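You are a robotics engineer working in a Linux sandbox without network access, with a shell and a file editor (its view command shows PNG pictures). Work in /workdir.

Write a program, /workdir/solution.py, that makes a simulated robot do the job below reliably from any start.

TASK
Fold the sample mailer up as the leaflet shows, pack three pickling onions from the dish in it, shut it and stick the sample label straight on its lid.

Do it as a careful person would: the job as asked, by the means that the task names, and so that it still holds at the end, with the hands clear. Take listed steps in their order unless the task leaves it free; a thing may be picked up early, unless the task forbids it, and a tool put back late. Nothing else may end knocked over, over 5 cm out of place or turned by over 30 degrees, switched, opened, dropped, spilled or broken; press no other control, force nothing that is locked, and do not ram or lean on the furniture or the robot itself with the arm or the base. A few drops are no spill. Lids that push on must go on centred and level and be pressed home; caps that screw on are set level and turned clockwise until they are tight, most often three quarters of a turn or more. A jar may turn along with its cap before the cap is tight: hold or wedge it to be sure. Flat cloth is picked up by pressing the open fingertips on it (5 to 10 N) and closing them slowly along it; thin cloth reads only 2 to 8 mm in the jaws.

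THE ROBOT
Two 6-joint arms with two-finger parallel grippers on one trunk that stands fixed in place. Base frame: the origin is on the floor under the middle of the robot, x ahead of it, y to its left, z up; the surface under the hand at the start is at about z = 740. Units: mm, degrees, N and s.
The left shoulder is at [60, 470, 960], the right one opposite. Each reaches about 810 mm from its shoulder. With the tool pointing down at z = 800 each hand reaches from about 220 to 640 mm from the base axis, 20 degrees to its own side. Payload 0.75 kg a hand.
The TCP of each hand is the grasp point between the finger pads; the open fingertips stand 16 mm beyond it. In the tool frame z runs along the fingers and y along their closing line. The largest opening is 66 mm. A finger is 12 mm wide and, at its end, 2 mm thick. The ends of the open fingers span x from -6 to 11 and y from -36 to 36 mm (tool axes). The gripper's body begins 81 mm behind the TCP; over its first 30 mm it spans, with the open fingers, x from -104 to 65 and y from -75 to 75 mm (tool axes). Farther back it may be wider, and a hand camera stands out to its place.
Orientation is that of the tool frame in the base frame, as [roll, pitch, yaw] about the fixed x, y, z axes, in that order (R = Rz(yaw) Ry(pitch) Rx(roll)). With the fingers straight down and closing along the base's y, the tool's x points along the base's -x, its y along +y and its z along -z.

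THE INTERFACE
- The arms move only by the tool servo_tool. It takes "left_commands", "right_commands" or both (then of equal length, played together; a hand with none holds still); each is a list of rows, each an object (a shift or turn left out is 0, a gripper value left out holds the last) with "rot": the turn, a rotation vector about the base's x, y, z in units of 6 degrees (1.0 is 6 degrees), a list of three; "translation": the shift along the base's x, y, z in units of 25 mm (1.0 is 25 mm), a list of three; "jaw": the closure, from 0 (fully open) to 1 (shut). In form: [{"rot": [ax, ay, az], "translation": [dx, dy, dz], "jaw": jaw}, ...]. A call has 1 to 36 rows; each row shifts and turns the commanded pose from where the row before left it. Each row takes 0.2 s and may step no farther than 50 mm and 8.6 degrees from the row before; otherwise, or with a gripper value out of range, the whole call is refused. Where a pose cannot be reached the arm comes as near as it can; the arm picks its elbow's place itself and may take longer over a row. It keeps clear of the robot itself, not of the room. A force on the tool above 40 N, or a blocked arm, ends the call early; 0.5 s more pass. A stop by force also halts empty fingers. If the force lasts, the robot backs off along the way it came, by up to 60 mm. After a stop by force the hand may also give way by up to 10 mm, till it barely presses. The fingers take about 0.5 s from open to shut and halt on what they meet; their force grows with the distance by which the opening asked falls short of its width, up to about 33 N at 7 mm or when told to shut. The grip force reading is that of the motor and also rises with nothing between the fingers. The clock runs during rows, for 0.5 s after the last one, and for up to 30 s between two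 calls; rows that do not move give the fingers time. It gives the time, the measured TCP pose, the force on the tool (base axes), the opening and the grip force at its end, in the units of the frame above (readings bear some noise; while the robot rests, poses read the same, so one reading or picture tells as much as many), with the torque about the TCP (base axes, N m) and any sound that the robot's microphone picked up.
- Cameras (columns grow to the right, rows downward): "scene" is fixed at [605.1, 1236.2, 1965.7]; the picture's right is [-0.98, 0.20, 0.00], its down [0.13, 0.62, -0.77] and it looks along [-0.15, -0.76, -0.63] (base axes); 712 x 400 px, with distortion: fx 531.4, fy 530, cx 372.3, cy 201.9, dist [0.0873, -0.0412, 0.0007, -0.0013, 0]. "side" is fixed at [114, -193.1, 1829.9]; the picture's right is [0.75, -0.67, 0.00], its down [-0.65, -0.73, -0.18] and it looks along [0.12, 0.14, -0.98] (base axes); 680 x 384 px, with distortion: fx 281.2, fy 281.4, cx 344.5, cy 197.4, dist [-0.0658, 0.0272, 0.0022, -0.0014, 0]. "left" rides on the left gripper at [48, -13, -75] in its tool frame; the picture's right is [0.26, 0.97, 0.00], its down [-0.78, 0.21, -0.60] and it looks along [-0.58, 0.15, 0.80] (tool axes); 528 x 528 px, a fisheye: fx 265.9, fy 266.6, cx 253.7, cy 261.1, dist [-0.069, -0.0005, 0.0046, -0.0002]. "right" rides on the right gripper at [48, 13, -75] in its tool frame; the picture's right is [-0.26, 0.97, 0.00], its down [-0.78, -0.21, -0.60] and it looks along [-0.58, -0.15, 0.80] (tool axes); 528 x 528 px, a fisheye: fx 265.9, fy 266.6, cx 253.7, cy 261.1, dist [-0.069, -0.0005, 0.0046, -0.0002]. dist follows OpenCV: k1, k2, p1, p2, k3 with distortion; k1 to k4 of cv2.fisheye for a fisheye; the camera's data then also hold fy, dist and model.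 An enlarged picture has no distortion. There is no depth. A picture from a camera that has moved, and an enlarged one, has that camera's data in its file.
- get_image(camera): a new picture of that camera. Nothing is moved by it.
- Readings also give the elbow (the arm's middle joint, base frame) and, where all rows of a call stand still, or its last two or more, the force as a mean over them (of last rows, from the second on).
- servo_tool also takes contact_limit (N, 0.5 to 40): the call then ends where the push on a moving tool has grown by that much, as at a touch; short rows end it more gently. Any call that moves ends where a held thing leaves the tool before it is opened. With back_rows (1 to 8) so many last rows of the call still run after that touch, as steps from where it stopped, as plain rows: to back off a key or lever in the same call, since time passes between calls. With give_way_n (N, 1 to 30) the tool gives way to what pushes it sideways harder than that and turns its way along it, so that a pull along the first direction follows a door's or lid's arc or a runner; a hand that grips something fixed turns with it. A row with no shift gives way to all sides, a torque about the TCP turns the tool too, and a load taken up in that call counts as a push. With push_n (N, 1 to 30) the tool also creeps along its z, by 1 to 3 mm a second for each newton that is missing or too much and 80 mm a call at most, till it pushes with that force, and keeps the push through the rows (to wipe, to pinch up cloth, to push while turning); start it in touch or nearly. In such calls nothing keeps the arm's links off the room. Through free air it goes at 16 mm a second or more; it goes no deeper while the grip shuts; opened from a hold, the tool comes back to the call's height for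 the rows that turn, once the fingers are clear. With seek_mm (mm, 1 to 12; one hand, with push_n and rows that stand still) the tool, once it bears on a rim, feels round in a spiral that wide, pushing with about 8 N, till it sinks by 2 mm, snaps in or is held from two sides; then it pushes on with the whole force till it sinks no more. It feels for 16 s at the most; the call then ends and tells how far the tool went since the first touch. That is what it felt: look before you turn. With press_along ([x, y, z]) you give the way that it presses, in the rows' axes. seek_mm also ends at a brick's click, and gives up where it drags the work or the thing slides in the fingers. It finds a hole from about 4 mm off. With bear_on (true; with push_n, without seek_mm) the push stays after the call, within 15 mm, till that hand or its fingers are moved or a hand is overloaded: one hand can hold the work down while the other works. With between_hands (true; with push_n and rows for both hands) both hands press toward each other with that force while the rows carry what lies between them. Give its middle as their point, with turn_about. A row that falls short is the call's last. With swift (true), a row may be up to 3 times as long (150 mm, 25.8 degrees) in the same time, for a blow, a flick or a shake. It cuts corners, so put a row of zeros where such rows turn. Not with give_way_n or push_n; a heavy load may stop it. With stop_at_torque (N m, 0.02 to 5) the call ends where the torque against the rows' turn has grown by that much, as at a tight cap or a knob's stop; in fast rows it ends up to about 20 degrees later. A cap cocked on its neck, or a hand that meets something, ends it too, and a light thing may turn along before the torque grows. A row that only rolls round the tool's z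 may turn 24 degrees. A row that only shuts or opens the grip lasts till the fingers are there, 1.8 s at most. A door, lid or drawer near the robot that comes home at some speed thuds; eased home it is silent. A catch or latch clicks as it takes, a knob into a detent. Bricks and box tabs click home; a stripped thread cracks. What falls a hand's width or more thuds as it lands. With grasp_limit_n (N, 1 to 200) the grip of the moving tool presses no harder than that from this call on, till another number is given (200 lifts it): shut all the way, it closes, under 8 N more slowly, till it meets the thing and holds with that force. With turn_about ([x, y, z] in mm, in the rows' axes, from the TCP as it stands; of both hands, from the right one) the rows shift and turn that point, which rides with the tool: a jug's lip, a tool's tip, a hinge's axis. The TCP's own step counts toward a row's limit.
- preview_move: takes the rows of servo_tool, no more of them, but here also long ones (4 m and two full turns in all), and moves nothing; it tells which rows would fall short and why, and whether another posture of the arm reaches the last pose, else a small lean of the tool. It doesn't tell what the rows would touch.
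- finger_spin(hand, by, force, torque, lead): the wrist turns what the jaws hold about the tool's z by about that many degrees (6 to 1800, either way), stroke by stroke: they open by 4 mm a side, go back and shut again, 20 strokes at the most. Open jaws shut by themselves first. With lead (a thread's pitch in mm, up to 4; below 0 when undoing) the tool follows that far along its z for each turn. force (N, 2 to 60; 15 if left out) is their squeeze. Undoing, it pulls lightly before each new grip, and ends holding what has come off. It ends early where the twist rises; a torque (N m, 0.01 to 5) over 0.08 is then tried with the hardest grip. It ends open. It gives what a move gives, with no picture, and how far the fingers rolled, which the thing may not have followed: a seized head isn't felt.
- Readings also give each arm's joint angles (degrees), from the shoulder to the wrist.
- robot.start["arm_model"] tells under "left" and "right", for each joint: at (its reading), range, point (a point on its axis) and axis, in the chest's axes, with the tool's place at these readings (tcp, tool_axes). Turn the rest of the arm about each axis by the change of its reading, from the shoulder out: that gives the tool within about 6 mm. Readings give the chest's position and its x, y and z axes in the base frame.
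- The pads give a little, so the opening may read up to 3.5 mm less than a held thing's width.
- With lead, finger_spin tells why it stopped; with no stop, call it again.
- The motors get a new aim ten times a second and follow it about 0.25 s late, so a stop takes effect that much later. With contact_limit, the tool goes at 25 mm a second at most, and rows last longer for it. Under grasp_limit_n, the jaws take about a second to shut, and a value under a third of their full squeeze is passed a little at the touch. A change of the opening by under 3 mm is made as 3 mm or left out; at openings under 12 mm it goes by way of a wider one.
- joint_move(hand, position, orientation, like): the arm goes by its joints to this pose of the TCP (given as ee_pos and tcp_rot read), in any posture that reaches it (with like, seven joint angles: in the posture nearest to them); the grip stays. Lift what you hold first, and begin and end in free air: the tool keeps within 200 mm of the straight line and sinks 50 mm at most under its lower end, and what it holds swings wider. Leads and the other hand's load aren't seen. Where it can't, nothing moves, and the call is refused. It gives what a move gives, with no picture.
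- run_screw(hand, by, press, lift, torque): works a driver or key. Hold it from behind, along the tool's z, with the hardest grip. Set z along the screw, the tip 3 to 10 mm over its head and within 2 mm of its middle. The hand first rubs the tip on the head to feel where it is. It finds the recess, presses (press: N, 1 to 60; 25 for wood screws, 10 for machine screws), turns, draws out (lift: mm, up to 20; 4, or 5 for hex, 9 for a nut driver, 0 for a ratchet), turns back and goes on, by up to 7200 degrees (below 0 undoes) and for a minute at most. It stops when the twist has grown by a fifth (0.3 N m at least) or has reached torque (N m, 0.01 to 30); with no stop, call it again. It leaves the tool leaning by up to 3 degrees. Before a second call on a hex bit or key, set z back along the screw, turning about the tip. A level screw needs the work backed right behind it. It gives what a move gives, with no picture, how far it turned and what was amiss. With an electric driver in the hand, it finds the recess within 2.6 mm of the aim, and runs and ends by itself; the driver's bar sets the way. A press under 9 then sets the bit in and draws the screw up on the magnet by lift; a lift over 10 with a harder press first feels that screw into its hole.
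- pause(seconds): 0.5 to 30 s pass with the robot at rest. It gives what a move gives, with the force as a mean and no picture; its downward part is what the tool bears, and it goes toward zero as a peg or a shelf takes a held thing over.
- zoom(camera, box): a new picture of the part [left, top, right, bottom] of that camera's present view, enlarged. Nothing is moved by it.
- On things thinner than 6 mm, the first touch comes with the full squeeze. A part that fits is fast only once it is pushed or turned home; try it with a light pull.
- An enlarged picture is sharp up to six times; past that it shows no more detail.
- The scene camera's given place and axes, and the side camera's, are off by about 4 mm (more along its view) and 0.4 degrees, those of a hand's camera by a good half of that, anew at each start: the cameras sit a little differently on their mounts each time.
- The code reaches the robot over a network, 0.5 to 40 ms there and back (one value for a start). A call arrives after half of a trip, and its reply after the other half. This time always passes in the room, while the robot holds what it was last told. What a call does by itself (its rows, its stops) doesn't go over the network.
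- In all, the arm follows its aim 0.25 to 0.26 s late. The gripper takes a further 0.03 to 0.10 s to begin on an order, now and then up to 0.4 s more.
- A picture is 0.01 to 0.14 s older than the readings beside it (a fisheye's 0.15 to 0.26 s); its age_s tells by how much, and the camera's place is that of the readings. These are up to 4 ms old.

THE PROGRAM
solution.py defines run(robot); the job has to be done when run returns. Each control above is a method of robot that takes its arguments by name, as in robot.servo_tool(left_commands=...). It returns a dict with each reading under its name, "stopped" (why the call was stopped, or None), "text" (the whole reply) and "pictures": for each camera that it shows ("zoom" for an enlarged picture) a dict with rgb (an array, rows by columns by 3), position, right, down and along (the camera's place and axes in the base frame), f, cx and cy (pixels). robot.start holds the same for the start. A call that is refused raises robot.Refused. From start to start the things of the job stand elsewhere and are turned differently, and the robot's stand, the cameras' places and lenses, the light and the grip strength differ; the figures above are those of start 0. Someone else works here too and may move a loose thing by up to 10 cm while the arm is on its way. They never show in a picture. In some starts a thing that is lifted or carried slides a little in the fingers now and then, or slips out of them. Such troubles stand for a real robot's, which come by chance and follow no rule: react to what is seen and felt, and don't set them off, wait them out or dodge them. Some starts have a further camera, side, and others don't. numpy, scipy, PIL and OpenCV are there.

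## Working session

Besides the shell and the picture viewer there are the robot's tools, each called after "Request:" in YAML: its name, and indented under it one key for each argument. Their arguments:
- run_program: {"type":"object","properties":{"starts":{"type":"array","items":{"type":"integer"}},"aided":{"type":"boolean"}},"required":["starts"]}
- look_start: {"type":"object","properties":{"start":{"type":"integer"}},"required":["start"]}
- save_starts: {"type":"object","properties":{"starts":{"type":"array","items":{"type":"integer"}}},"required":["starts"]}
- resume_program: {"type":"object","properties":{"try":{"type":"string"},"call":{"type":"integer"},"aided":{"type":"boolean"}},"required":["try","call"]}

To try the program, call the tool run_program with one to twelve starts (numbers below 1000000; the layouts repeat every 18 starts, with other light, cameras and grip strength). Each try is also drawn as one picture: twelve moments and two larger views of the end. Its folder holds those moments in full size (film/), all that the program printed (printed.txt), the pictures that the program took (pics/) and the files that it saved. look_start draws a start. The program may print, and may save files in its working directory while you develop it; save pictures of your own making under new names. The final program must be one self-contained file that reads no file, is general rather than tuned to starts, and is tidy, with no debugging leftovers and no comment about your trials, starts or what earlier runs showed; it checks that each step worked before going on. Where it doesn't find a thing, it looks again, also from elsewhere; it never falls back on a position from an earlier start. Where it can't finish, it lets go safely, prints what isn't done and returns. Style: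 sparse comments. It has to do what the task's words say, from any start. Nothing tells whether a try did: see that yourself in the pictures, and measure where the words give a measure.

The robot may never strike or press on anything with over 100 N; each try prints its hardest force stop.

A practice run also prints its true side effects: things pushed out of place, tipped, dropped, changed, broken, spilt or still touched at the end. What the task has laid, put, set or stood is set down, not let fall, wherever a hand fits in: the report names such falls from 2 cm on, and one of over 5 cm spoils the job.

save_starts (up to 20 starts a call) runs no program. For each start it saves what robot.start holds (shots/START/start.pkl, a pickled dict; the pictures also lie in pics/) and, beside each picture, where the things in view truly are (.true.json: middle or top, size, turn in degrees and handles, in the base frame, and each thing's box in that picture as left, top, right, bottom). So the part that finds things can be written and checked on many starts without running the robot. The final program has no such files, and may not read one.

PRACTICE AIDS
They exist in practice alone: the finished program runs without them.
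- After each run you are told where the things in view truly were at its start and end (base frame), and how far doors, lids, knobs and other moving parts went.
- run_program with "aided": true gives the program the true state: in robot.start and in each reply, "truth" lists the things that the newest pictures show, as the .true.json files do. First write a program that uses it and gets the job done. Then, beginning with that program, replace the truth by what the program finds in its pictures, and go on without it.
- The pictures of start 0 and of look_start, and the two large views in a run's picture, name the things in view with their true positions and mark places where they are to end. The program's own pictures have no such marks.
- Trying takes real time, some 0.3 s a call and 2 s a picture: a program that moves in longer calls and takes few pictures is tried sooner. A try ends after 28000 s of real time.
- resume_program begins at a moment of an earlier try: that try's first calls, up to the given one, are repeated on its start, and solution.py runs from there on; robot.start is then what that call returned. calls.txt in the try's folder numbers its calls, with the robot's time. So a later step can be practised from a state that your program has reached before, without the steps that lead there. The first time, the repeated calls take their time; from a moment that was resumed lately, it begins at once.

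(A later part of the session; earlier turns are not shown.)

```bash
cd /workdir && cat src/k_run.py && cat exp/e41.py && cat exp/dev.py && cat strip.py
```

```text
EAR = 82


class Job(Labeller):
    """The steps in their order, each repeated till it is seen to have worked."""

    def __init__(self, rig, mailer):
        super().__init__(rig, mailer)
        self.row, self.packed, self.label, self.smooth = X, [], None, False

    def back_off(self):
        """Both hands let go and draw back along their fingers till these are clear of the card."""
        card = self.mailer.points()
        for hand in self.rig.hands:
            jaw, T = max(0, 1 - (hand.width + 16) / 66), hand.T
            ways = [shifted(T, 10 * Z - far * T[:3, 2]) for far in (30, 50, 70, 90, 110)]
            with suppress(OutOfReach):
                self.rig.move({hand: [(T, jaw, np.zeros(3))] * 3}, grasp_limit_n=200)
                for way in ways:
                    self.rig.move({hand: [way]}, speed=10)
                    if clearance(way, jaw, card) > 12:
                        break

    def withdraw(self, trouble=None, **ranges):
        """Takes both hands clear; after a mishap they first back off and look."""
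        for _ in range(3):
            try:
                if trouble:
                    self.back_off()
                    self.look(**ranges)
                elif pushing := [-hand.side for hand in self.rig.hands if hand.push.any()]:
                    self.lift_off(*pushing)
                return self.park(1, -1)
            except Failed as error:
                trouble = error
                log("TROUBLE in withdraw", error, trace())
        raise trouble

    def attempt(self, step, done, enough=None, tries=3, **ranges):
        """Runs a step and looks, with the creases that it works on anywhere in their ranges."""
        moved = 0
        while tries and not done():
            trouble = None
            mark(self, step)
            try:
                step()
            except Failed as error:
                trouble = error
                log("TROUBLE", error, trace())
            self.withdraw(trouble, **ranges)
            self.look(**ranges)
            self.slack = 0.3 if isinstance(trouble, OutOfReach) else 1.0
            moved += isinstance(trouble, Moved)
            tries -= not isinstance(trouble, Moved) or moved > 3
        if not (enough or done)():
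            raise Failed(trouble or "it did not hold")

    def survey(self):
        if len(self.find_dish(3)) < 3:
            raise Failed("three onions are not to be seen")
        self.find_label()
        self.park(1, -1)
        self.look()

    def raise_back(self):
        self.bring("back")
        if self.angle("back") < 30:
            self.lift_back()
        self.pin_strip()
        self.crease_back(False)

    def raise_front(self):
        self.bring("front")
        if self.angle("front") < 40:
            self.lift_front()
        else:
            self.pin_base()
            self.straddle_front()
        self.crease_front()

    def square_back(self):
        self.bring("front")
        self.pin_strip()
        self.crease_back(True)

    def ears(self, side):
        self.bring("ears" + suffix(side))
        self.steady(-side)
        for end, name in ((-1, "frontear"), (1, "backear")):
            if (angle := self.angle(name + suffix(side))) < EAR:
                self.ear(side, end, 3 if angle < 50 else 5)

    def side_wall(self, side):
        if side < 0:
            self.bring("sideL", 1 if self.angle("outerL") < 15 else 5)
            self.steady(1)
        else:
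            self.carry(-1, self.lane("sideR")[0])
            self.rig.move({self.hand(-1): [(self.hand(-1).aimed, 1, -14 * Z)] * 2}, grasp_limit_n=200)
            self.look()
        if self.angle("outer" + suffix(side)) < 15:
            self.loosen(side)
        if side < 0:
            self.right_up()
        self.roll(side)
        if side > 0:
            self.park(1)
            self.slide(-1, self.lane("box")[0])
            self.let_go(-1)

    def fold(self):
        at_least = lambda least, *names: lambda: self.angle(*names) >= least
        self.attempt(self.raise_back, at_least(52, "back"), back=(0, 90), backearL=(-30, 0), backearR=(-30, 0))
        self.attempt(self.raise_front, at_least(85, "front"), at_least(78, "front"), 4,
                     front=(0, 100), back=(30, 90), frontearL=(-40, 0), frontearR=(-40, 10))
        self.attempt(self.square_back, at_least(85, "back"), at_least(78, "back"),
                     back=(40, 100), backearL=(-40, 0), backearR=(-40, 0), wingR=(-5, 10))
        walls = {"front": (60, 95), "back": (60, 95)}
        for side in (-1, 1):
            names = [end + "ear" + suffix(side) for end in ("front", "back")]
            self.attempt(partial(self.ears, side), at_least(EAR, *names), at_least(74, *names), **walls, **dict.fromkeys(names, (0, 100)))
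        for side in (-1, 1):
            outer, top, inner = (name + suffix(side) for name in ("outer", "top", "inner"))
            self.attempt(partial(self.side_wall, side), lambda: side in self.clicked and self.angle(outer) > 72, tries=4,
                         **walls, **{outer: (0, 95), inner: (0, 110), top: (0, 90)})
            self.fasten(*walls, outer, top, inner, "frontear" + suffix(side), "backear" + suffix(side))

    def pack_one(self):
        self.bring("box")
        loose = self.find_dish(3 - len(self.packed))
        if loose:
            u, v = max(((-46, 20), (46, 20), (0, -8), (0, 20), (-46, -18), (46, -18)),
                       key=lambda spot: min([np.linalg.norm(p[:2] - spot) for p in self.packed] + [54]))
            side, origin = self.pick(min(loose, key=lambda p: p[1]))
            try:
                self.put(side, u, v)
            except Failed:
                if self.has_onion(side):
                    self.go(side, shifted(origin, 80 * Z), 1, 105)
                    self.set_down(side, origin)
                raise
        self.count(len(self.packed) + 1)

    def pack(self):
        self.attempt(self.pack_one, lambda: len(self.packed) >= 3, tries=7)

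    def fold_flaps(self):
        self.bring("box")
        self.crease_lid()

    def lower_lid(self):
        if self.angle("lid") < 25:
            self.bring("shut", 3)
            if self.angle("wingL", "wingR") < 84:
                self.refold_wings()
                self.park(1, -1)
                self.look(lid=(-10, 40), wingL=(60, 110), wingR=(60, 110))
        self.shut()

    def close(self):
        flaps = ("wingL", "wingR", "tuck")
        self.attempt(self.fold_flaps, lambda: self.angle(*flaps) > 45, lid=(-10, 40), **dict.fromkeys(flaps, (-30, 110)))
        self.attempt(self.lower_lid, lambda: self.angle("lid") > 85, lambda: self.angle("lid") > 80, 4,
                     lid=(0, 95), wingL=(60, 110), wingR=(60, 110))
        self.fasten("lid", *flaps)

    def place_label(self):
        self.bring("shut", 1.5)
        self.take_label()
        self.lay_label()
        self.park(1, -1, height=120)
        self.look()
        self.label = self.label_on_lid()

    def press_label(self):
        self.bring("shut", 1.5)
        self.smooth_label(*self.label[:2])
        self.smooth = True

    def stick(self):
        self.attempt(self.place_label, lambda: self.label is not None, tries=4)
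        self.attempt(self.press_label, lambda: self.smooth)


def run(robot):
    rig = Rig(robot)
    job, todo = Job(rig, None), ["folding the mailer", "packing the onions", "shutting the lid", "sticking on the label"]
    begin(job)
    try:
        job.mailer = calibrate(rig)
        job.survey()
        for stage in (job.fold, job.pack, job.close, job.stick):
            stage()
            todo.pop(0)
    except (Failed, robot.Refused) as error:
        log("GAVE UP", error, trace())
        print(f"Not done: {', '.join(todo)} ({error}).")
        with suppress(Failed, robot.Refused):
            if job.mailer:
                job.withdraw(error)
    finish(job)
_run=run
def run(robot):
    if robot.start['time']<1: return _run(robot)
    import glob
    t=robot.start['time']
    for p in glob.glob('/workdir/runs/1[12-9]*/s*.pkl'):
        log0=open(os.path.dirname(p)+'/log.txt').read()
        if 'saved %s t %s\n'%(os.path.basename(p)[:-4],round(t,1)) in log0 and np.abs(pickle.load(open(p,'rb'))['src']['left']['read'][:3,3]-robot.start['left_ee_pos']).max()<1: break
    else: raise Exception('no pkl for %s'%t)
    job=load(robot,p,Job);log(p)
    try: experiment(job)
    except Failed as e: log('GAVE UP',e,trace())
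    finish(job)
def experiment(job):
    job.close();job.stick();job.withdraw()

import pickle, os
LOG = None
def log(*a):
    global LOG
    if LOG is None:
        LOG = open('log.txt', 'w')
    print(*[np.round(x,1) if isinstance(x,(float,np.floating)) else x for x in a], file=LOG, flush=True)
np.set_printoptions(precision=1, suppress=True, linewidth=200)
TRUE_NAMES = {'front wall':'front','back wall':'back','lid':'lid','tuck flap':'tuck'}
for _s,_S in (('left','L'),('right','R')):
    for _a,_b in (('outer wall','outer'),('wall top','top'),('inner wall','inner'),('front ear','frontear'),('back ear','backear'),('lid wing','wing')):
        TRUE_NAMES[_s+' '+_a]=_b+_S
def truth(reply):
    out={}
    for t in reply.get('truth',[]):
        if t['name']=='sample mailer': out['at']=(*t['centre'],t['yaw'],t['tilt']);out['tilt']=t['tilt']
        elif 'now' in t: out[TRUE_NAMES[t['name'][14:]]]=t['now']
    return out
def snap(g,tag,P=None,size=260,cams=('scene',),say=False):
    from PIL import Image
    out={}
    for cam in cams:
        if cam in ('left','right'):
            r=g.robot.get_image(camera=cam);im=r['pictures'][cam]['rgb']
        else:
            v=View(g.views[cam]);c=v.project(P);s=size*v.f[0]/np.linalg.norm(P-v.T[:3,3])
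            h,w=v.rgb.shape[:2]
            box=[max(0,c[0]-s*.7),max(0,c[1]-s*.5),min(w,c[0]+s*.7),min(h,c[1]+s*.5)]
            r=g.robot.zoom(camera=cam,box=[int(b) for b in box]);im=r['pictures']['zoom']['rgb']
        im=np.ascontiguousarray(im);cv2.putText(im,tag,(5,18),0,.6,(255,255,0),1,cv2.LINE_AA)
        snap.n=getattr(snap,'n',0)+1
        os.makedirs('snap',exist_ok=True);Image.fromarray(im).save(f'snap/{snap.n:03d}_{tag}_{cam}.png')
        out.update(truth(r))
    if say: log('  ',tag,out)
    return out
def save(g,M,name):
    r=g.robot;g.robot=None
    def flat(o): return {k:v for k,v in o.__dict__.items()}
    pickle.dump(dict(views=g.views,M=flat(M),src={k:flat(v) for k,v in g.sources.items()}),open(name+'.pkl','wb'))
    g.robot=r;log('saved',name,'t',g.reply['time'])
def restore(robot,path):
    d=pickle.load(open(path,'rb'))
    g=Rig.__new__(Rig);g.robot=robot;g.clicks=0;g.views=d['views'];g.sources={}
    for k,v in d['src'].items():
        c=Hand if k in('left','right') else FixedCamera
        o=c.__new__(c);o.__dict__.update(v);g.sources[k]=o
    g.left,g.right=g.sources['left'],g.sources['right'];g.hands=(g.left,g.right)
    M=Mailer(0,0,0);M.__dict__.update(d['M']);M.angles.setdefault('tilt',0.0);g.fixed={n:View(p) for n,p in g.views.items() if n not in('left','right')}
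    g.wait()
    return g,M
TIP=vec(2,0,17)
def tipat(M,p,z,x,tip=TIP):
    R=aim(vec(*z),vec(*x));return M.T@pose(R,vec(*p)-R@tip)
def tip(M,h,tip=TIP): return apply(inv(M.T)@h.T,tip)
def mf(M,h): return M.T[:3,:3].T@h.force
def follow(g,M,T0):
    """dev: shift M by the true change of place since T0 (truth 'at')"""
    a=truth(g.reply).get('at')
    if a is None: return T0
    M.place=M.place+vec(a[0]-T0[0],a[1]-T0[1],a[3]-T0[3]);return a
BODY={'rail':((-25,-77,-112),(25,77,-82)),'cam':((40,-32,-100),(65,32,-75)),'lump':((-104,-27,-150),(-30,27,-105)),'wrist':((-35,-35,-235),(35,35,-112))}
def _pts(lo,hi):
    g=np.stack(np.meshgrid(*[np.linspace(a,b,max(2,int((b-a)/12)+1)) for a,b in zip(lo,hi)],indexing='ij'),-1).reshape(-1,3)
    return g[np.any((g==lo)|(g==hi),1)]
BPTS=np.vstack([_pts(*b) for b in BODY.values()])
def bdist(T,P):
    q=apply(inv(T),P);best=(1e9,'',0)
    for n,(lo,hi) in BODY.items():
        d=np.maximum(lo-q,q-hi);d=np.linalg.norm(np.maximum(d,0),axis=1)+np.minimum(d.max(1),0)
        if d.min()<best[0]: best=(d.min(),n,d.argmin())
    return best
def near_things(b,limit=12):
    g=b.rig;out=[];M=b.mailer.copy();M.angles.update({k:v for k,v in getattr(b,'seen',{}).items() if k!='at'})
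    F=M.frames()[EDGE_PANEL];E=np.einsum('kij,kj->ki',F[:,:3,:3],EDGE_AT)+F[:,:3,3]
    for h in g.hands:
        P=apply(h.T,BPTS);n=h.name[0]
        d=np.maximum(P[:,0]-175,np.maximum(P[:,2]-850,805-P[:,2])).min()
        if d<limit: out.append(f'{n}:platform {d:.0f}')
        if P[:,2].min()-TABLE<limit: out.append(f'{n}:table {P[:,2].min()-TABLE:.0f}')
        d,part,k=bdist(h.T,E)
        if d<limit: out.append(f'{n}:{part}-{list(PANELS)[EDGE_PANEL[k]]} {d:.0f}')
    d=bdist(g.left.T,apply(g.right.T,BPTS))
    if d[0]<40: out.append(f'hands {d[0]:.0f}')
    return ' '.join(out)
def rep(b,tag,*names,pic=None,cams=('scene',),size=330):
    """dev: log truth; pic -> snapshot"""
    if not hasattr(b,'seen'): b.seen={}
    b.seen.update(truth(b.rig.reply))
    if 'side' in b.rig.views and names and getattr(b,'fresh',0): b.seen.update(truth(b.rig.robot.get_image(camera='side')))
    if pic is not None: b.seen.update(snap(b.rig,tag,apply(b.mailer.T,pic),size,cams))
    log(tag,' '.join(f'{n[:1] if len(n)<7 else n}{b.seen.get(n,np.nan):.0f}' for n in names),'at',[int(a) for a in b.seen.get('at',[])[:4] if not 700<a<800],near_things(b))
def sync(b):
    """dev: place the model by the truth"""
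    for c in ('scene','side'):
        if c in b.rig.views: b.seen.update(truth(b.rig.robot.get_image(camera=c)))
    a=b.seen['at'];b.mailer.place=vec(a[0],a[1],a[3])+b.bias
    b.mailer.angles.update({k:v for k,v in b.seen.items() if k!='at'})
def load(robot,path,cls):
    g,M=restore(robot,path);b=cls(g,M);b.seen={}
    d=pickle.load(open(path,'rb'))
    b.bias=d.get('bias',0);b.__dict__.update(d.get('extra',{}))
    begin(b)
    if not b.around: b.around={'dish':box_points((250,250,740),(450,300,786)),'feeder':box_points((290,-500,740),(420,-395,816)),'leaflet':box_points((620,-150,740),(660,150,950))}
    return b
def keep(b,name):
    save(b.rig,b.mailer,name);d=pickle.load(open(name+'.pkl','rb'));d['bias']=0
    d['extra']={k:v for k,v in b.__dict__.items() if k not in('rig','mailer','seen','bias')};pickle.dump(d,open(name+'.pkl','wb'))
def where(b,h,tag,T=None,pic=None):
    T=h.aimed if T is None else T
    t=truth(b.rig.reply);at=t.pop('at',[])
    log('   ',tag,'err',b.mailer.T[:3,:3].T@(h.T-T)[:3,3],'w',h.width,'g',b.rig.reply.get(h.name+'_grasp_force'),[int(a) for a in at],' '.join(f'{k}={v:.0f}' for k,v in t.items() if abs(v)>1.5 and k[:3] in('inn','top','out','win')))
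    if getattr(b,'pics',0): snap(b.rig,tag,h.T[:3,3],90,b.pics)
def ears(b):
    r=b.rig.robot.get_image(camera='side' if 'side' in b.rig.views else 'scene')
    log('   ears',{t['name'][14:-4]:(t['centre'][2]-740,t['now']) for t in r['truth'] if t['name'].endswith(' ear')})
def close_up(b,cam,P,half,tag):
    from PIL import Image
    g=b.rig;s=g.shot(cam);P=apply(b.mailer.T,P);c=s.project(P);r=half*s.f[0]/np.linalg.norm(P-s.T[:3,3])
    rr=g.robot.zoom(camera=cam,box=[int(max(0,c[0]-r)),int(max(0,c[1]-r)),int(min(527,c[0]+r)),int(min(527,c[1]+r))]);im=np.ascontiguousarray(rr['pictures']['zoom']['rgb'])
    cv2.putText(im,tag,(5,18),0,.6,(255,255,0),1,cv2.LINE_AA);snap.n=getattr(snap,'n',0)+1
    os.makedirs('snap',exist_ok=True);Image.fromarray(im).save(f'snap/{snap.n:03d}_{tag}_{cam}.png')
def sounds(g): return [l for l in g.reply['text'].split('\n') if 'sound' in l.lower() or 'click' in l]
def heard(r):
    if r.get('heard'): log('HEARD',r['heard'])
    for k,v in r.items():
        if 'short' in k or 'reach' in k or 'note' in k: log('SHORT',k,str(v)[:200])
    heard.keys=getattr(heard,'keys',set());new=set(r)-heard.keys
    if new and heard.keys: log('KEYS',{k:str(r[k])[:150] for k in new})
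    heard.keys|=set(r)

FRESH={}
def seen(r):
    FRESH.update(truth(r));return r
def looked(b,shots,names):
    M=b.mailer;t=dict(FRESH);FRESH.clear();a=t.get('at');looked.n=getattr(looked,'n',0)+1
    if not hasattr(b,'seen'): b.seen={}
    b.seen.update(t)
    import traceback;st=[f.name for f in traceback.extract_stack() if f.filename.endswith('solution.py')]
    off=[f'{k}={M.angles[k]:.0f}/{t.get(k,np.nan):.0f}'+(f'~{M.doubt[k]:.0f}' if k in names else '') for k in M.angles if k in names or abs(M.angles[k]-t.get(k,M.angles[k]))>5]
    log(f'look{looked.n}',st[-3],M.place.round().astype(int),'err',M.place-vec(a[0],a[1],a[3]) if a else '?','sup %.0f'%M.support,*off)
    os.makedirs('looks',exist_ok=True)
    pickle.dump(dict(M=M.__dict__,t=t,shots=[{k:(cv2.imencode('.png',v)[1] if k=='rgb' else v) for k,v in s.__dict__.items() if k in('rgb','T','f','c','k','fisheye','start','pivot','basis','sigma','error','given','state')}|{'src':[n for n,v in b.rig.sources.items() if v is s.source][0]} for s in shots],src={k:v.__dict__ for k,v in b.rig.sources.items()}),open(f'looks/{looked.n}.pkl','wb'))
def trace():
    import traceback,sys
    return '>'.join(f.name for f in traceback.extract_tb(sys.exc_info()[2])[1:])
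TIMES={}
class Timed:
    def __init__(s,r): s.r=r;s.start=r.start;s.Refused=r.Refused
    def __getattr__(s,n):
        import time
        def f(**k):
            t=time.time();out=getattr(s.r,n)(**k);e=TIMES.setdefault(n,[0,0]);e[0]+=1;e[1]+=time.time()-t;return out
        return f
def begin(b):
    import time
    b.rig.views=getattr(b.rig,'views',None) or b.rig.robot.start['pictures'];b.seen={};b.rig.robot=Timed(b.rig.robot);begin.t=time.time()
def times():
    import time
    log('TIMES %.0f cpu %.0f'%(time.time()-begin.t,time.process_time()),{k:(n,round(t)) for k,(n,t) in TIMES.items()})
def mark(b,step):
    name=getattr(step,'__name__',None) or step.func.__name__+suffix(step.args[0])
    b.n=getattr(b,'n',0)+1;log('==',b.n,name);keep(b,'s%d'%b.n)
def finish(b):
    times();log('END t',b.rig.reply['time']);label_state(b,'end',b.mailer.T)
    log(b.seen);snap(b.rig,'end',apply(b.mailer.T,(0,0,50)),300,tuple(b.rig.fixed))
def label_state(b,tag,F):
    h=b.rig.right
    t=[t for c in ('right','left','scene') for t in b.rig.robot.get_image(camera=c).get('truth',[]) if t['name']=='sample label'][:1]
    log('  label',tag,F[:3,:3].T@(h.T-h.aimed)[:3,3],h.width,[(apply(inv(F),k['centre']),round(wrap(k['yaw']-np.degrees(np.arctan2(F[1,0],F[0,0])))),k['tilt'],k['foot_top_z']) for k in t],near_things(b))
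def wrap(a): return (a+180)%360-180
import re,glob,ast,sys
s=''.join(open(f).read() for f in sorted(glob.glob('/workdir/src/*.py')))
DEV={'log','rep','where','heard','looked','mark','begin','finish','label_state'}
t=ast.parse(s);drop=set()
for n in ast.walk(t):
    if isinstance(n,ast.Expr) and isinstance(n.value,ast.Call) and getattr(n.value.func,'id','') in DEV: drop|=set(range(n.lineno,n.end_lineno+1))
    if isinstance(n,ast.Assign) and getattr(n.targets[0],'id','')=='N' and isinstance(n.value,ast.Tuple) and "'" in s.split('\n')[n.lineno-1]: drop|=set(range(n.lineno,n.end_lineno+1))
L=s.split('\n')
for n in ast.walk(t):
    if isinstance(n,ast.For) and all(k in drop for k in range(n.body[0].lineno,n.end_lineno+1)): drop|=set(range(n.lineno,n.end_lineno+1))
s='\n'.join(l for k,l in enumerate(L,1) if k not in drop and not l.rstrip().endswith('#dev'))
s=re.sub(r'seen\((self\.robot\..*)\)\["pictures"\]',r'\1["pictures"]',s)
s=s.rstrip('\n')+'\n'
t=ast.parse(s)
# unused names
import builtins
glob_names=set(dir(builtins))
for n in t.body:
    if isinstance(n,(ast.FunctionDef,ast.ClassDef)): glob_names.add(n.name)
    elif isinstance(n,(ast.Import,ast.ImportFrom)): glob_names|={(a.asname or a.name) for a in n.names}
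    else: glob_names|={x.id for x in ast.walk(n) if isinstance(x,ast.Name) and isinstance(x.ctx,ast.Store)}
loads=[x.id for x in ast.walk(t) if isinstance(x,ast.Name) and isinstance(x.ctx,ast.Load)]
attrs={x.attr for x in ast.walk(t) if isinstance(x,ast.Attribute) and isinstance(x.ctx,ast.Load)}
for g in glob_names-set(dir(builtins))-set(loads)-{'run'}: print('unused global',g)
for a in {x.attr for x in ast.walk(t) if isinstance(x,ast.Attribute) and isinstance(x.ctx,ast.Store)}-attrs: print('unused attr',a)
def check(f):
    st={x.id for x in ast.walk(f) if isinstance(x,ast.Name) and isinstance(x.ctx,ast.Store)}|{a.arg for x in ast.walk(f) if isinstance(x,ast.arguments) for a in x.args+x.kwonlyargs+[y for y in(x.vararg,x.kwarg) if y]}|{x.name for x in ast.walk(f) if isinstance(x,(ast.FunctionDef,ast.ExceptHandler)) and x is not f and x.name}
    ld={x.id for x in ast.walk(f) if isinstance(x,ast.Name) and isinstance(x.ctx,ast.Load)}
    for u in st-ld-{'_','self'}: print('unused',f.name,u)
    for u in ld-st-glob_names: print('UNDEFINED',f.name,u)
for n in t.body:
    if isinstance(n,ast.FunctionDef): check(n)
    if isinstance(n,ast.ClassDef):
        for m in n.body:
            if isinstance(m,ast.FunctionDef):
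                check(m)
                if m.name not in attrs and m.name!='__init__': print('unused method',m.name)
open('/workdir/final.py','w').write(s);print(len(s.split('\n')),'lines; longest',max(map(len,s.split('\n'))))
```

```bash
cd /workdir && cat src/a_head.py src/b_cam.py src/c_model.py src/d_fit.py
```

```text
"""Fold the sample mailer, pack three onions in it, shut it and label it."""
import re
from contextlib import suppress
from functools import partial

import cv2
import numpy as np
from scipy import ndimage
from scipy.sparse.csgraph import dijkstra
from scipy.spatial.transform import Rotation

TABLE = 740.0
X, Y, Z = np.eye(3)


class Failed(Exception):
    pass


class OutOfReach(Failed):
    pass


class Moved(Failed):
    pass


def vec(*a):
    return np.array(a, float)


def unit(v):
    v = np.asarray(v, float)
    return v / np.linalg.norm(v)


def turn(axis, degrees):
    return Rotation.from_rotvec(unit(axis) * np.radians(degrees)).as_matrix()


def rotvec(R):
    return np.degrees(Rotation.from_matrix(R).as_rotvec())


def from_rotvec(v):
    return Rotation.from_rotvec(np.radians(v)).as_matrix()


def pose(R=np.eye(3), p=(0, 0, 0)):
    T = np.eye(4)
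    T[:3, :3], T[:3, 3] = R, p
    return T


def apply(T, P):
    return np.asarray(P, float) @ T[:3, :3].T + T[:3, 3]


def inv(T):
    return pose(T[:3, :3].T, -T[:3, :3].T @ T[:3, 3])


def sin(a):
    return np.sin(np.radians(a))


def cos(a):
    return np.cos(np.radians(a))


def aim(z, x):
    """Tool axes with the fingers along z and the camera's side toward x."""
    z = unit(z)
    x = unit(x - np.dot(x, z) * z)
    return np.column_stack([x, np.cross(z, x), z])


class View:
    """A picture with its camera."""

    def __init__(self, picture):
        self.rgb = picture["rgb"]
        axes = np.column_stack([picture["right"], picture["down"], picture["along"]])
        self.T = pose(Rotation.from_matrix(axes).as_matrix(), picture["position"])
        self.f = vec(picture["f"], picture.get("fy", picture["f"]))
        self.c = vec(picture["cx"], picture["cy"])
        self.k = picture.get("dist")
        self.fisheye = picture.get("model") == "fisheye"

    def project(self, P, T=None):
        q = apply(inv(self.T if T is None else T), P)
        x, y, z = q[..., 0], q[..., 1], q[..., 2]
        k = self.k
        if self.fisheye:
            r = np.hypot(x, y) + 1e-9
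            t = np.minimum(np.arctan2(r, z), 1.6)
            s = t * t
            g = t * (1 + s * (k[0] + s * (k[1] + s * (k[2] + s * k[3])))) / r
            u, v = x * g, y * g
        else:
            z = np.maximum(z, 1e-3)
            u, v = np.clip(x / z, -1.8, 1.8), np.clip(y / z, -1.8, 1.8)
            if k is not None:
                s = u * u + v * v
                g = 1 + np.minimum(s, 2) * (k[0] + np.minimum(s, 2) * k[1])
                u, v = (u * g + 2 * k[2] * u * v + k[3] * (s + 2 * u * u),
                        v * g + k[2] * (s + 2 * v * v) + 2 * k[3] * u * v)
        return np.stack([u, v], -1) * self.f + self.c

    def rays(self, pixels, T=None):
        q = (np.asarray(pixels, float).reshape(-1, 2) - self.c) / self.f
        if self.fisheye:
            k, d = self.k, np.linalg.norm(q, axis=1) + 1e-9
            t = d.copy()
            for _ in range(12):
                s = t * t
                t = d / (1 + s * (k[0] + s * (k[1] + s * (k[2] + s * k[3]))))
            r = np.column_stack([q * (np.sin(t) / d)[:, None], np.cos(t)])
        else:
            if self.k is not None:
                q = cv2.undistortPoints(q[:, None], np.eye(3), np.array(self.k, float))[:, 0]
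            r = np.column_stack([q, np.ones(len(q))])
            r /= np.linalg.norm(r, axis=1)[:, None]
        return r @ (self.T if T is None else T)[:3, :3].T

    def inside(self, uv, margin=3):
        h, w = self.rgb.shape[:2]
        ok = (uv[..., 0] > margin) & (uv[..., 0] < w - 1 - margin)
        ok &= (uv[..., 1] > margin) & (uv[..., 1] < h - 1 - margin)
        if self.fisheye:
            ok &= np.linalg.norm((uv - self.c) / self.f, axis=-1) < 0.98
        return ok


def sample(image, uv):
    uv = np.asarray(uv, np.float32)
    flat = uv.reshape(-1, uv.shape[-2], 2)
    out = cv2.remap(image, flat[..., 0], flat[..., 1], cv2.INTER_LINEAR)
    return out.reshape(uv.shape[:-1] + image.shape[2:])


CARD = 3.0


def blank_panels():
    """Panels of the flat blank: parent, a point on the crease, the way out, outline."""
    def both(half):
        return half + [(-u, v) for u, v in half[::-1]]

    notch = [(10 * cos(a), -121.4 + 10 * sin(a)) for a in (0, 30, 60, 89)]
    panels = {
        "base": (None, (0, 0), (0, 1), both([(98.3, -56.5), (98.3, 56.5)])),
        "front": ("base", (0, -56.5), (0, -1), both(notch[::-1] + [(95, -121.4), (95, -56.5)])),
        "back": ("base", (0, 56.5), (0, 1), both([(95, 56.5), (95, 121.4)])),
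        "lid": ("back", (0, 121.4), (0, 1), both([(87.3, 121.4), (87.3, 231.2)])),
        "tuck": ("lid", (0, 231.2), (0, 1), both(
            [(82.3, 231.2), (82.3, 268), (80.3, 277), (76, 283), (70, 287.5), (62, 289.3)])),
    }
    ear = [(95, 58.8), (143.5, 58.8), (147, 62), (147, 103), (123.5, 117.6), (95, 119)]
    wing = [(87.3, 123), (101.7, 126.7), (113.3, 133.7), (123.3, 143), (135, 156.3),
            (142.5, 170), (142.5, 203.5), (87.3, 223.3)]
    for s, side in ((1, "R"), (-1, "L")):
        for name, parent, u, outline in (
                ("outer", "base", 98.3, [(98.3, -57.7), (163.2, -57.7), (163.2, 57.7), (98.3, 57.7)]),
                ("top", "outer" + side, 163.2, [(163.2, -54), (170.1, -53.6), (170.1, 53.6), (163.2, 54)]),
                ("inner", "top" + side, 170.1, [(170.1, -53.6), (234.3, -50.7), (234.3, 50.7), (170.1, 53.6)]),
                ("backear", "back", 95, ear),
                ("frontear", "front", 95, [(a, -b) for a, b in ear[::-1]]),
                ("wing", "lid", 87.3, wing)):
            panels[name + side] = (parent, (s * u, 0), (s, 0), [(s * a, b) for a, b in outline[::s]])
    return panels


PANELS = blank_panels()
CREASES = list(PANELS)[1:]


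def hinge(at, out, angle):
    c, s, d, p = cos(angle), sin(angle), vec(*out, 0), vec(*at, 0)
    R = np.eye(3) + (c - 1) * (np.outer(d, d) + np.outer(Z, Z)) + s * (np.outer(Z, d) - np.outer(d, Z))
    return pose(R, p - R @ p)


def panel_frames(angles):
    """Where each panel lies in the mailer's frame (u right, v back, w up). "tilt" lifts all before the back wall."""
    tilt = angles.get("tilt", 0)
    frames = {"base": pose(p=(0, 0, CARD / 2)) @ hinge((0, 56.5), (0, -1), tilt)}
    for name in CREASES:
        parent, at, out, _ = PANELS[name]
        frames[name] = frames[parent] @ hinge(at, out, angles.get(name, 0) + tilt * (name == "back"))
    return frames


def in_outline(name, q, margin=0.0):
    mask = OUTLINE_DEPTH[name]
    i = np.clip(np.rint(q[..., 1] + 130).astype(int), 0, mask.shape[0] - 1)
    j = np.clip(np.rint(q[..., 0] + 245).astype(int), 0, mask.shape[1] - 1)
    return mask[i, j] > margin


def outline_depth(outline):
    mask = np.zeros((430, 490), np.uint8)
    cv2.fillPoly(mask, [np.rint((np.array(outline) + (245, 130)) * 16).astype(np.int32)], 1, shift=4)
    return (ndimage.distance_transform_edt(mask) - ndimage.distance_transform_edt(1 - mask)).astype(np.float32)


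OUTLINE_DEPTH = {name: outline_depth(p[3]) for name, p in PANELS.items()}


def edge_points(step=5.0):
    """Points along the panels' borders: panel, place, outward normal, and the panel beyond, if any."""
    rows = []
    for k, (name, (parent, _, _, outline)) in enumerate(PANELS.items()):
        outline = np.array(outline, float)
        joined = [n for n, p in PANELS.items() if p[0] == name or n == parent]
        for a, b in zip(outline, np.roll(outline, -1, 0)):
            length = np.linalg.norm(b - a)
            if length < 4.5:
                continue
            n = vec(b[1] - a[1], a[0] - b[0]) / length
            count = max(1, int(length / step))
            for t in (np.arange(count) + 0.5) / count:
                p = a + t * (b - a)
                beyond = [list(PANELS).index(m) for m in joined if in_outline(m, p + 2 * n)]
                rows.append((k, *p, 0, *n, 0, beyond[0] if beyond else -1))
    rows = np.array(rows)
    return rows[:, 0].astype(int), rows[:, 1:4], rows[:, 4:7], rows[:, 7].astype(int)


EDGE_PANEL, EDGE_AT, EDGE_OUT, EDGE_BEYOND = edge_points()


class Shot(View):
    """A view prepared for finding card in it, with what is known of its camera's error."""

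    def __init__(self, picture, source=None, sigma=(0.7, 0.2)):
        super().__init__(picture)
        self.given, self.source, self.sigma = self.T, source, np.repeat(sigma, 3)
        self.state = source.state() if source else None
        self.place()
        self.balance()

    def place(self):
        """Puts the camera where the calibration of its source says."""
        self.start, self.pivot, self.basis = self.given, self.given[:3, 3], None
        if self.source:
            self.start, self.pivot, self.basis = self.source.camera(self.given, self.state)
        self.T, self.error = self.start, np.zeros(6)

    def table_colour(self):
        grid = np.mgrid[190:620:8, -480:480:8, TABLE:TABLE + 1].reshape(3, -1).T
        uv = self.project(grid)
        seen = sample(self.rgb, uv[None])[0][self.inside(uv)]
        if len(seen) < 30:
            seen = self.rgb[::8, ::8].reshape(-1, 3)
        return np.maximum(np.median(seen[seen[:, 2] >= np.percentile(seen[:, 2], 97) * 0.75], 0), 1)

    def balance(self):
        white = self.source.white if self.source and self.source.white is not None else self.table_colour()
        self.colour = c = cv2.GaussianBlur(self.rgb.astype(np.float32), (0, 0), 0.7) / np.float32(white)
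        self.light = c.mean(2)
        self.warm = c[..., 0] - c[..., 2]
        soft = cv2.GaussianBlur(c, (0, 0), 0.8)
        self.ratio = 2 * (soft[..., 0] - soft[..., 2]) / (soft[..., 0] + soft[..., 2] + 0.08)
        self.card = np.clip((self.ratio - 0.2) / 0.16, 0, 1)
        self.clear = (1 - self.card) * np.clip((self.light - 0.33) / 0.12, 0, 1)
        self.hue = (soft[..., 1] - soft[..., 2]) / np.maximum(soft[..., 0] - soft[..., 2], 0.05)

    def moved(self, error):
        R = from_rotvec(error[3:])
        return pose(R, self.pivot + error[:3] - R @ self.pivot) @ self.start


class Mailer:
    """Where the mailer stands and how far each crease is folded."""

    def __init__(self, x, y, yaw, angles=None):
        self.place = vec(x, y, yaw)
        self.angles = dict.fromkeys(CREASES + ["tilt"], 0.0)
        self.angles.update(angles or {})

    def copy(self):
        return Mailer(*self.place, self.angles)

    @property
    def T(self):
        return pose(turn(Z, self.place[2]), (*self.place[:2], TABLE))

    def frames(self):
        T = self.T
        return np.array([T @ F for F in panel_frames(self.angles).values()])

    def points(self):
        return np.vstack([apply(F, P) for F, P in zip(self.frames(), PANEL_GRID)])


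def first_hit(frames, origin, points, skip):
    """For each line of sight, the nearest panel crossed and how far along (1 is at the point)."""
    near, which = np.full(len(points), np.inf), np.full(len(points), -1)
    for k, name in enumerate(PANELS):
        to_panel = inv(frames[k])
        o = apply(to_panel, origin)
        d = apply(to_panel, points) - o
        t = -o[2] / np.where(np.abs(d[:, 2]) < 1e-9, 1e-9, d[:, 2])
        hit = (t > 0) & (t < near) & (skip != k) & in_outline(name, o + d * t[:, None])
        near[hit], which[hit] = t[hit], k
    return near, which


def visible_edges(shot, frames):
    """Model edges in view: panel, point on it, pixel, pixel normal, whether on the outline."""
    eye = shot.T[:3, 3]
    facing = np.einsum("ki,ki->k", frames[:, :3, 2], eye - frames[:, :3, 3])
    F = frames[EDGE_PANEL]
    local = EDGE_AT + np.outer(np.sign(facing)[EDGE_PANEL] * CARD / 2, Z)
    crease = EDGE_BEYOND >= 0
    local[crease] += EDGE_OUT[crease] * 1.0
    P = np.einsum("kij,kj->ki", F[:, :3, :3], local) + F[:, :3, 3]
    out = np.einsum("kij,kj->ki", F[:, :3, :3], EDGE_OUT)
    along = np.cross(F[:, :3, 2], out)
    uv = shot.project(P)
    t = shot.project(P + along * 0.5) - uv
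    n = np.column_stack([t[:, 1], -t[:, 0]]) / (np.linalg.norm(t, axis=1)[:, None] + 1e-9)
    spread = np.einsum("ki,ki->k", n, shot.project(P + out) - uv)
    n *= np.sign(spread)[:, None]
    distance = np.linalg.norm(P - eye, axis=1)
    near, _ = first_hit(frames, eye, P - out * 2, EDGE_PANEL)
    ok = shot.inside(uv, 6) & ((1 - near) * distance < 4) & (np.abs(spread) > 0.1)
    ok &= np.abs(facing[EDGE_PANEL]) / distance > 0.12
    beside = eye + shot.rays(uv + n * 5) * distance[:, None]
    near, behind = first_hit(frames, eye, beside, EDGE_PANEL)
    near2, _ = first_hit(frames, eye, eye + shot.rays(uv + n * 2.5) * distance[:, None], EDGE_PANEL)
    outline = (behind < 0) & ~np.isfinite(near2)
    bent = np.einsum("ki,ki->k", F[:, :3, 2], frames[behind][:, :3, 2]) < 0.9
    gap = np.abs(np.einsum("ki,ki->k", frames[behind][:, :3, 2], P - frames[behind][:, :3, 3]))
    inner = (behind >= 0) & ((gap > 7) | (crease & bent & (behind == EDGE_BEYOND)))
    outline &= ~crease | (np.einsum("ki,ki->k", F[:, :3, 2], frames[EDGE_BEYOND][:, :3, 2]) < 0.9)
    ok &= outline | inner
    return EDGE_PANEL[ok], local[ok], uv[ok], n[ok], outline[ok]


def find_edges(shot, uv, n, outline, reach):
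    """How far along each normal the edge shows in the picture, and how surely."""
    d = np.arange(-reach - 7, reach + 8)
    side = np.column_stack([-n[:, 1], n[:, 0]])
    line = uv[:, None] + n[:, None] * d[None, :, None]
    valid = shot.inside(line, 1)
    stack = np.dstack([shot.card, shot.clear, shot.warm, np.log(shot.colour[..., 0] + 0.05)])
    profile = sum(sample(stack, line + side[:, None] * k) for k in (-1.5, 0, 1.5)) / 3
    card, clear, warm, red = np.moveaxis(profile, -1, 0)

    def window(a, first, last):
        return sum(np.roll(a, -k, 1) for k in range(first, last + 1)) / (last - first + 1)

    fall = (np.roll(warm, 1, 1) - np.roll(warm, -1, 1)) / (window(warm, -4, -2).clip(0.03) + 0.02)
    rim = window(card * valid, -4, -2) * window(clear * valid, 3, 5) * np.clip(fall, 0, 1) / 0.4
    step = np.abs(np.roll(red, 1, 1) - np.roll(red, -1, 1))
    fold = window(card * valid, -5, -2) * window(card * valid, 2, 5) * np.clip(step / 0.16, 0, 1.5) * 0.7
    score = np.where(outline[:, None], rim, fold)[:, 6:-6]
    d = d[6:-6]
    best = np.argmax(np.minimum(score[:, 1:-1], 1) * (1 - 0.5 * (d[1:-1] / (reach + 1.0)) ** 2)
                     + 0.01 * score[:, 1:-1], 1) + 1
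    k = np.arange(len(uv))
    for _ in range(2):
        best = np.clip(best + np.argmax([score[k, best + j] for j in (-1, 0, 1)], 0) - 1, 1, len(d) - 2)
    a, b, c = score[k, best - 1], score[k, best], score[k, best + 1]
    shift = np.clip(0.5 * (c - a) / np.maximum(2 * b - a - c, 1e-6), -0.5, 0.5)
    weight = np.clip((b - 0.25) / 0.35, 0, 1) * np.where(outline, 1, 0.5)
    return d[best] + shift, weight


def fit(mailer, shots, place_sigma=(5, 5, 2), free=None, reaches=(24, 14, 8, 4, 3), learn=False):
    """Moves the model and the cameras till the edges match. free: crease -> doubt in degrees."""
    free = free or {}
    names = list(free)
    count = 3 + len(names)
    prior = np.r_[mailer.place, [mailer.angles[c] for c in names], np.zeros(6 * len(shots))]
    sigma = np.concatenate([place_sigma, list(free.values())] + [s.sigma for s in shots])
    spread = np.diag(sigma ** 2.0)
    bases = {}
    for i, shot in enumerate(shots):
        if shot.source:
            B = bases.setdefault(shot.source, np.zeros((len(sigma), shot.basis.shape[1])))
            B[count + 6 * i:count + 6 * i + 6] = shot.basis
    for source, B in bases.items():
        spread += B @ source.spread @ B.T
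    stiffness = np.linalg.inv(spread)
    x = np.concatenate([prior[:count]] + [s.error for s in shots])

    def model(x):
        return Mailer(*x[:3], {**mailer.angles, **dict(zip(names, x[3:count]))})

    def world(frames, panel, local):
        F = frames[panel]
        return np.einsum("kij,kj->ki", F[:, :3, :3], local) + F[:, :3, 3]

    for reach in reaches:
        frames = model(x).frames()
        nudged = [model(x + 0.05 * e).frames() for e in np.eye(len(x))[:count]]
        rows = []
        for i, shot in enumerate(shots):
            mine = slice(count + 6 * i, count + 6 * i + 6)
            shot.T = shot.moved(x[mine])
            panel, local, uv, n, outline = visible_edges(shot, frames)
            shot.matches = None #dev
            if not len(uv):
                continue
            d, w = find_edges(shot, uv, n, outline, reach)
            J = np.zeros((len(uv), len(x)))
            for j in range(count):
                J[:, j] = np.sum(n * (shot.project(world(nudged[j], panel, local)) - uv), 1) / 0.05
            P = world(frames, panel, local)
            for j, e in enumerate(np.eye(6)):
                J[:, mine.start + j] = np.sum(n * (shot.project(P, shot.moved(x[mine] + 0.05 * e)) - uv), 1) / 0.05
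            shot.matches = (uv, n, d, w, outline, panel) #dev
            rows.append((J, d, w))
        if not rows:
            break
        J, d, w = (np.concatenate(a) for a in zip(*rows))
        step = np.zeros(len(x))
        for scale in (0.6, 0.4, 0.25, 0.25):
            scale = max(reach * scale, 1.0)
            W = w / (1 + ((d - J @ step) / scale) ** 2) ** 2 / (9 + 2 * scale ** 2)
            H = J.T @ (J * W[:, None]) + stiffness
            step = np.linalg.solve(H, J.T @ (W * d) + stiffness @ (prior - x))
        x = x + step
    found = model(x)
    found.doubt = dict(zip(["x", "y", "yaw"] + names, np.sqrt(np.diag(np.linalg.inv(H))))) if rows else {} #dev
    found.support = float(np.sum(w * (np.abs(d - J @ step) < 1.5))) if rows else 0.0
    found.cost = float((x - prior) @ stiffness @ (x - prior)) #dev
    for i, shot in enumerate(shots):
        shot.error = x[count + 6 * i:count + 6 * i + 6]
        shot.T = shot.moved(shot.error)
    if learn and rows:
        for source, B in bases.items():
            gain = source.spread @ B.T @ stiffness
            source.errors = source.errors + gain @ (x - prior)
            source.spread = source.spread - gain @ (spread - np.linalg.inv(H)) @ gain.T
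    return found


def panel_grid(step):
    grid = np.mgrid[-240:240:step, -125:295:step, 0:1].reshape(3, -1).T.astype(float)
    return [grid[in_outline(name, grid, 2)] for name in PANELS]


PANEL_GRID = panel_grid(16)


def search(mailer, shots, reach, turns):
    """The place, within reach of the present one, at which most of the model falls on card."""
    best = mailer.copy()
    points = np.vstack([apply(F, P) for F, P in zip(panel_frames(mailer.angles).values(), PANEL_GRID)])
    for step, span, yaws in ((20, reach, turns), (5, 15, np.arange(-6, 7, 2))):
        shifts = np.mgrid[-span:span + 1:step, -span:span + 1:step, 0:1].reshape(3, -1).T
        scores = []
        for yaw in yaws:
            P = apply(Mailer(*best.place + (0, 0, yaw)).T, points) + shifts[:, None]
            score = -0.01 * (np.linalg.norm(shifts, axis=1) + abs(yaw))
            for shot in shots:
                uv = shot.project(P)
                score = score + np.sum(sample(shot.card - shot.clear, uv) * shot.inside(uv), 1)
            scores.append(score)
        i, j = np.unravel_index(np.argmax(scores), np.shape(scores))
        best.place = best.place + (*shifts[j, :2], yaws[i])
    return best


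def agreement(mailer, shots, reach=2):
    """How well the pictures bear out the model: its outline filled, and its edges."""
    frames, total = mailer.frames(), 0.0
    for shot in shots:
        mask = np.zeros(shot.card.shape, np.uint8)
        for k, (_, _, _, outline) in enumerate(PANELS.values()):
            corners = np.c_[outline, np.zeros(len(outline))]
            rim = np.linspace(corners, np.roll(corners, -1, 0), 4, endpoint=False, axis=1).reshape(-1, 3)
            cv2.fillPoly(mask, [np.rint(shot.project(apply(frames[k], rim)) * 8).astype(np.int32)], 1, shift=3)
        scale = np.linalg.norm(shot.T[:3, 3] - frames[0][:3, 3]) / shot.f[0]
        total += np.sum((shot.card - shot.clear)[mask > 0]) * scale ** 2 / 60
        _, _, uv, n, outline = visible_edges(shot, frames)
        if len(uv):
            seen = sample(np.maximum(shot.card, shot.clear), np.stack([uv - 3 * n, uv + 3 * n])).min(0)
            total += np.sum(find_edges(shot, uv, n, outline, reach)[1] - 0.3 * seen * np.where(outline, 1, 0.5))
    return total
```

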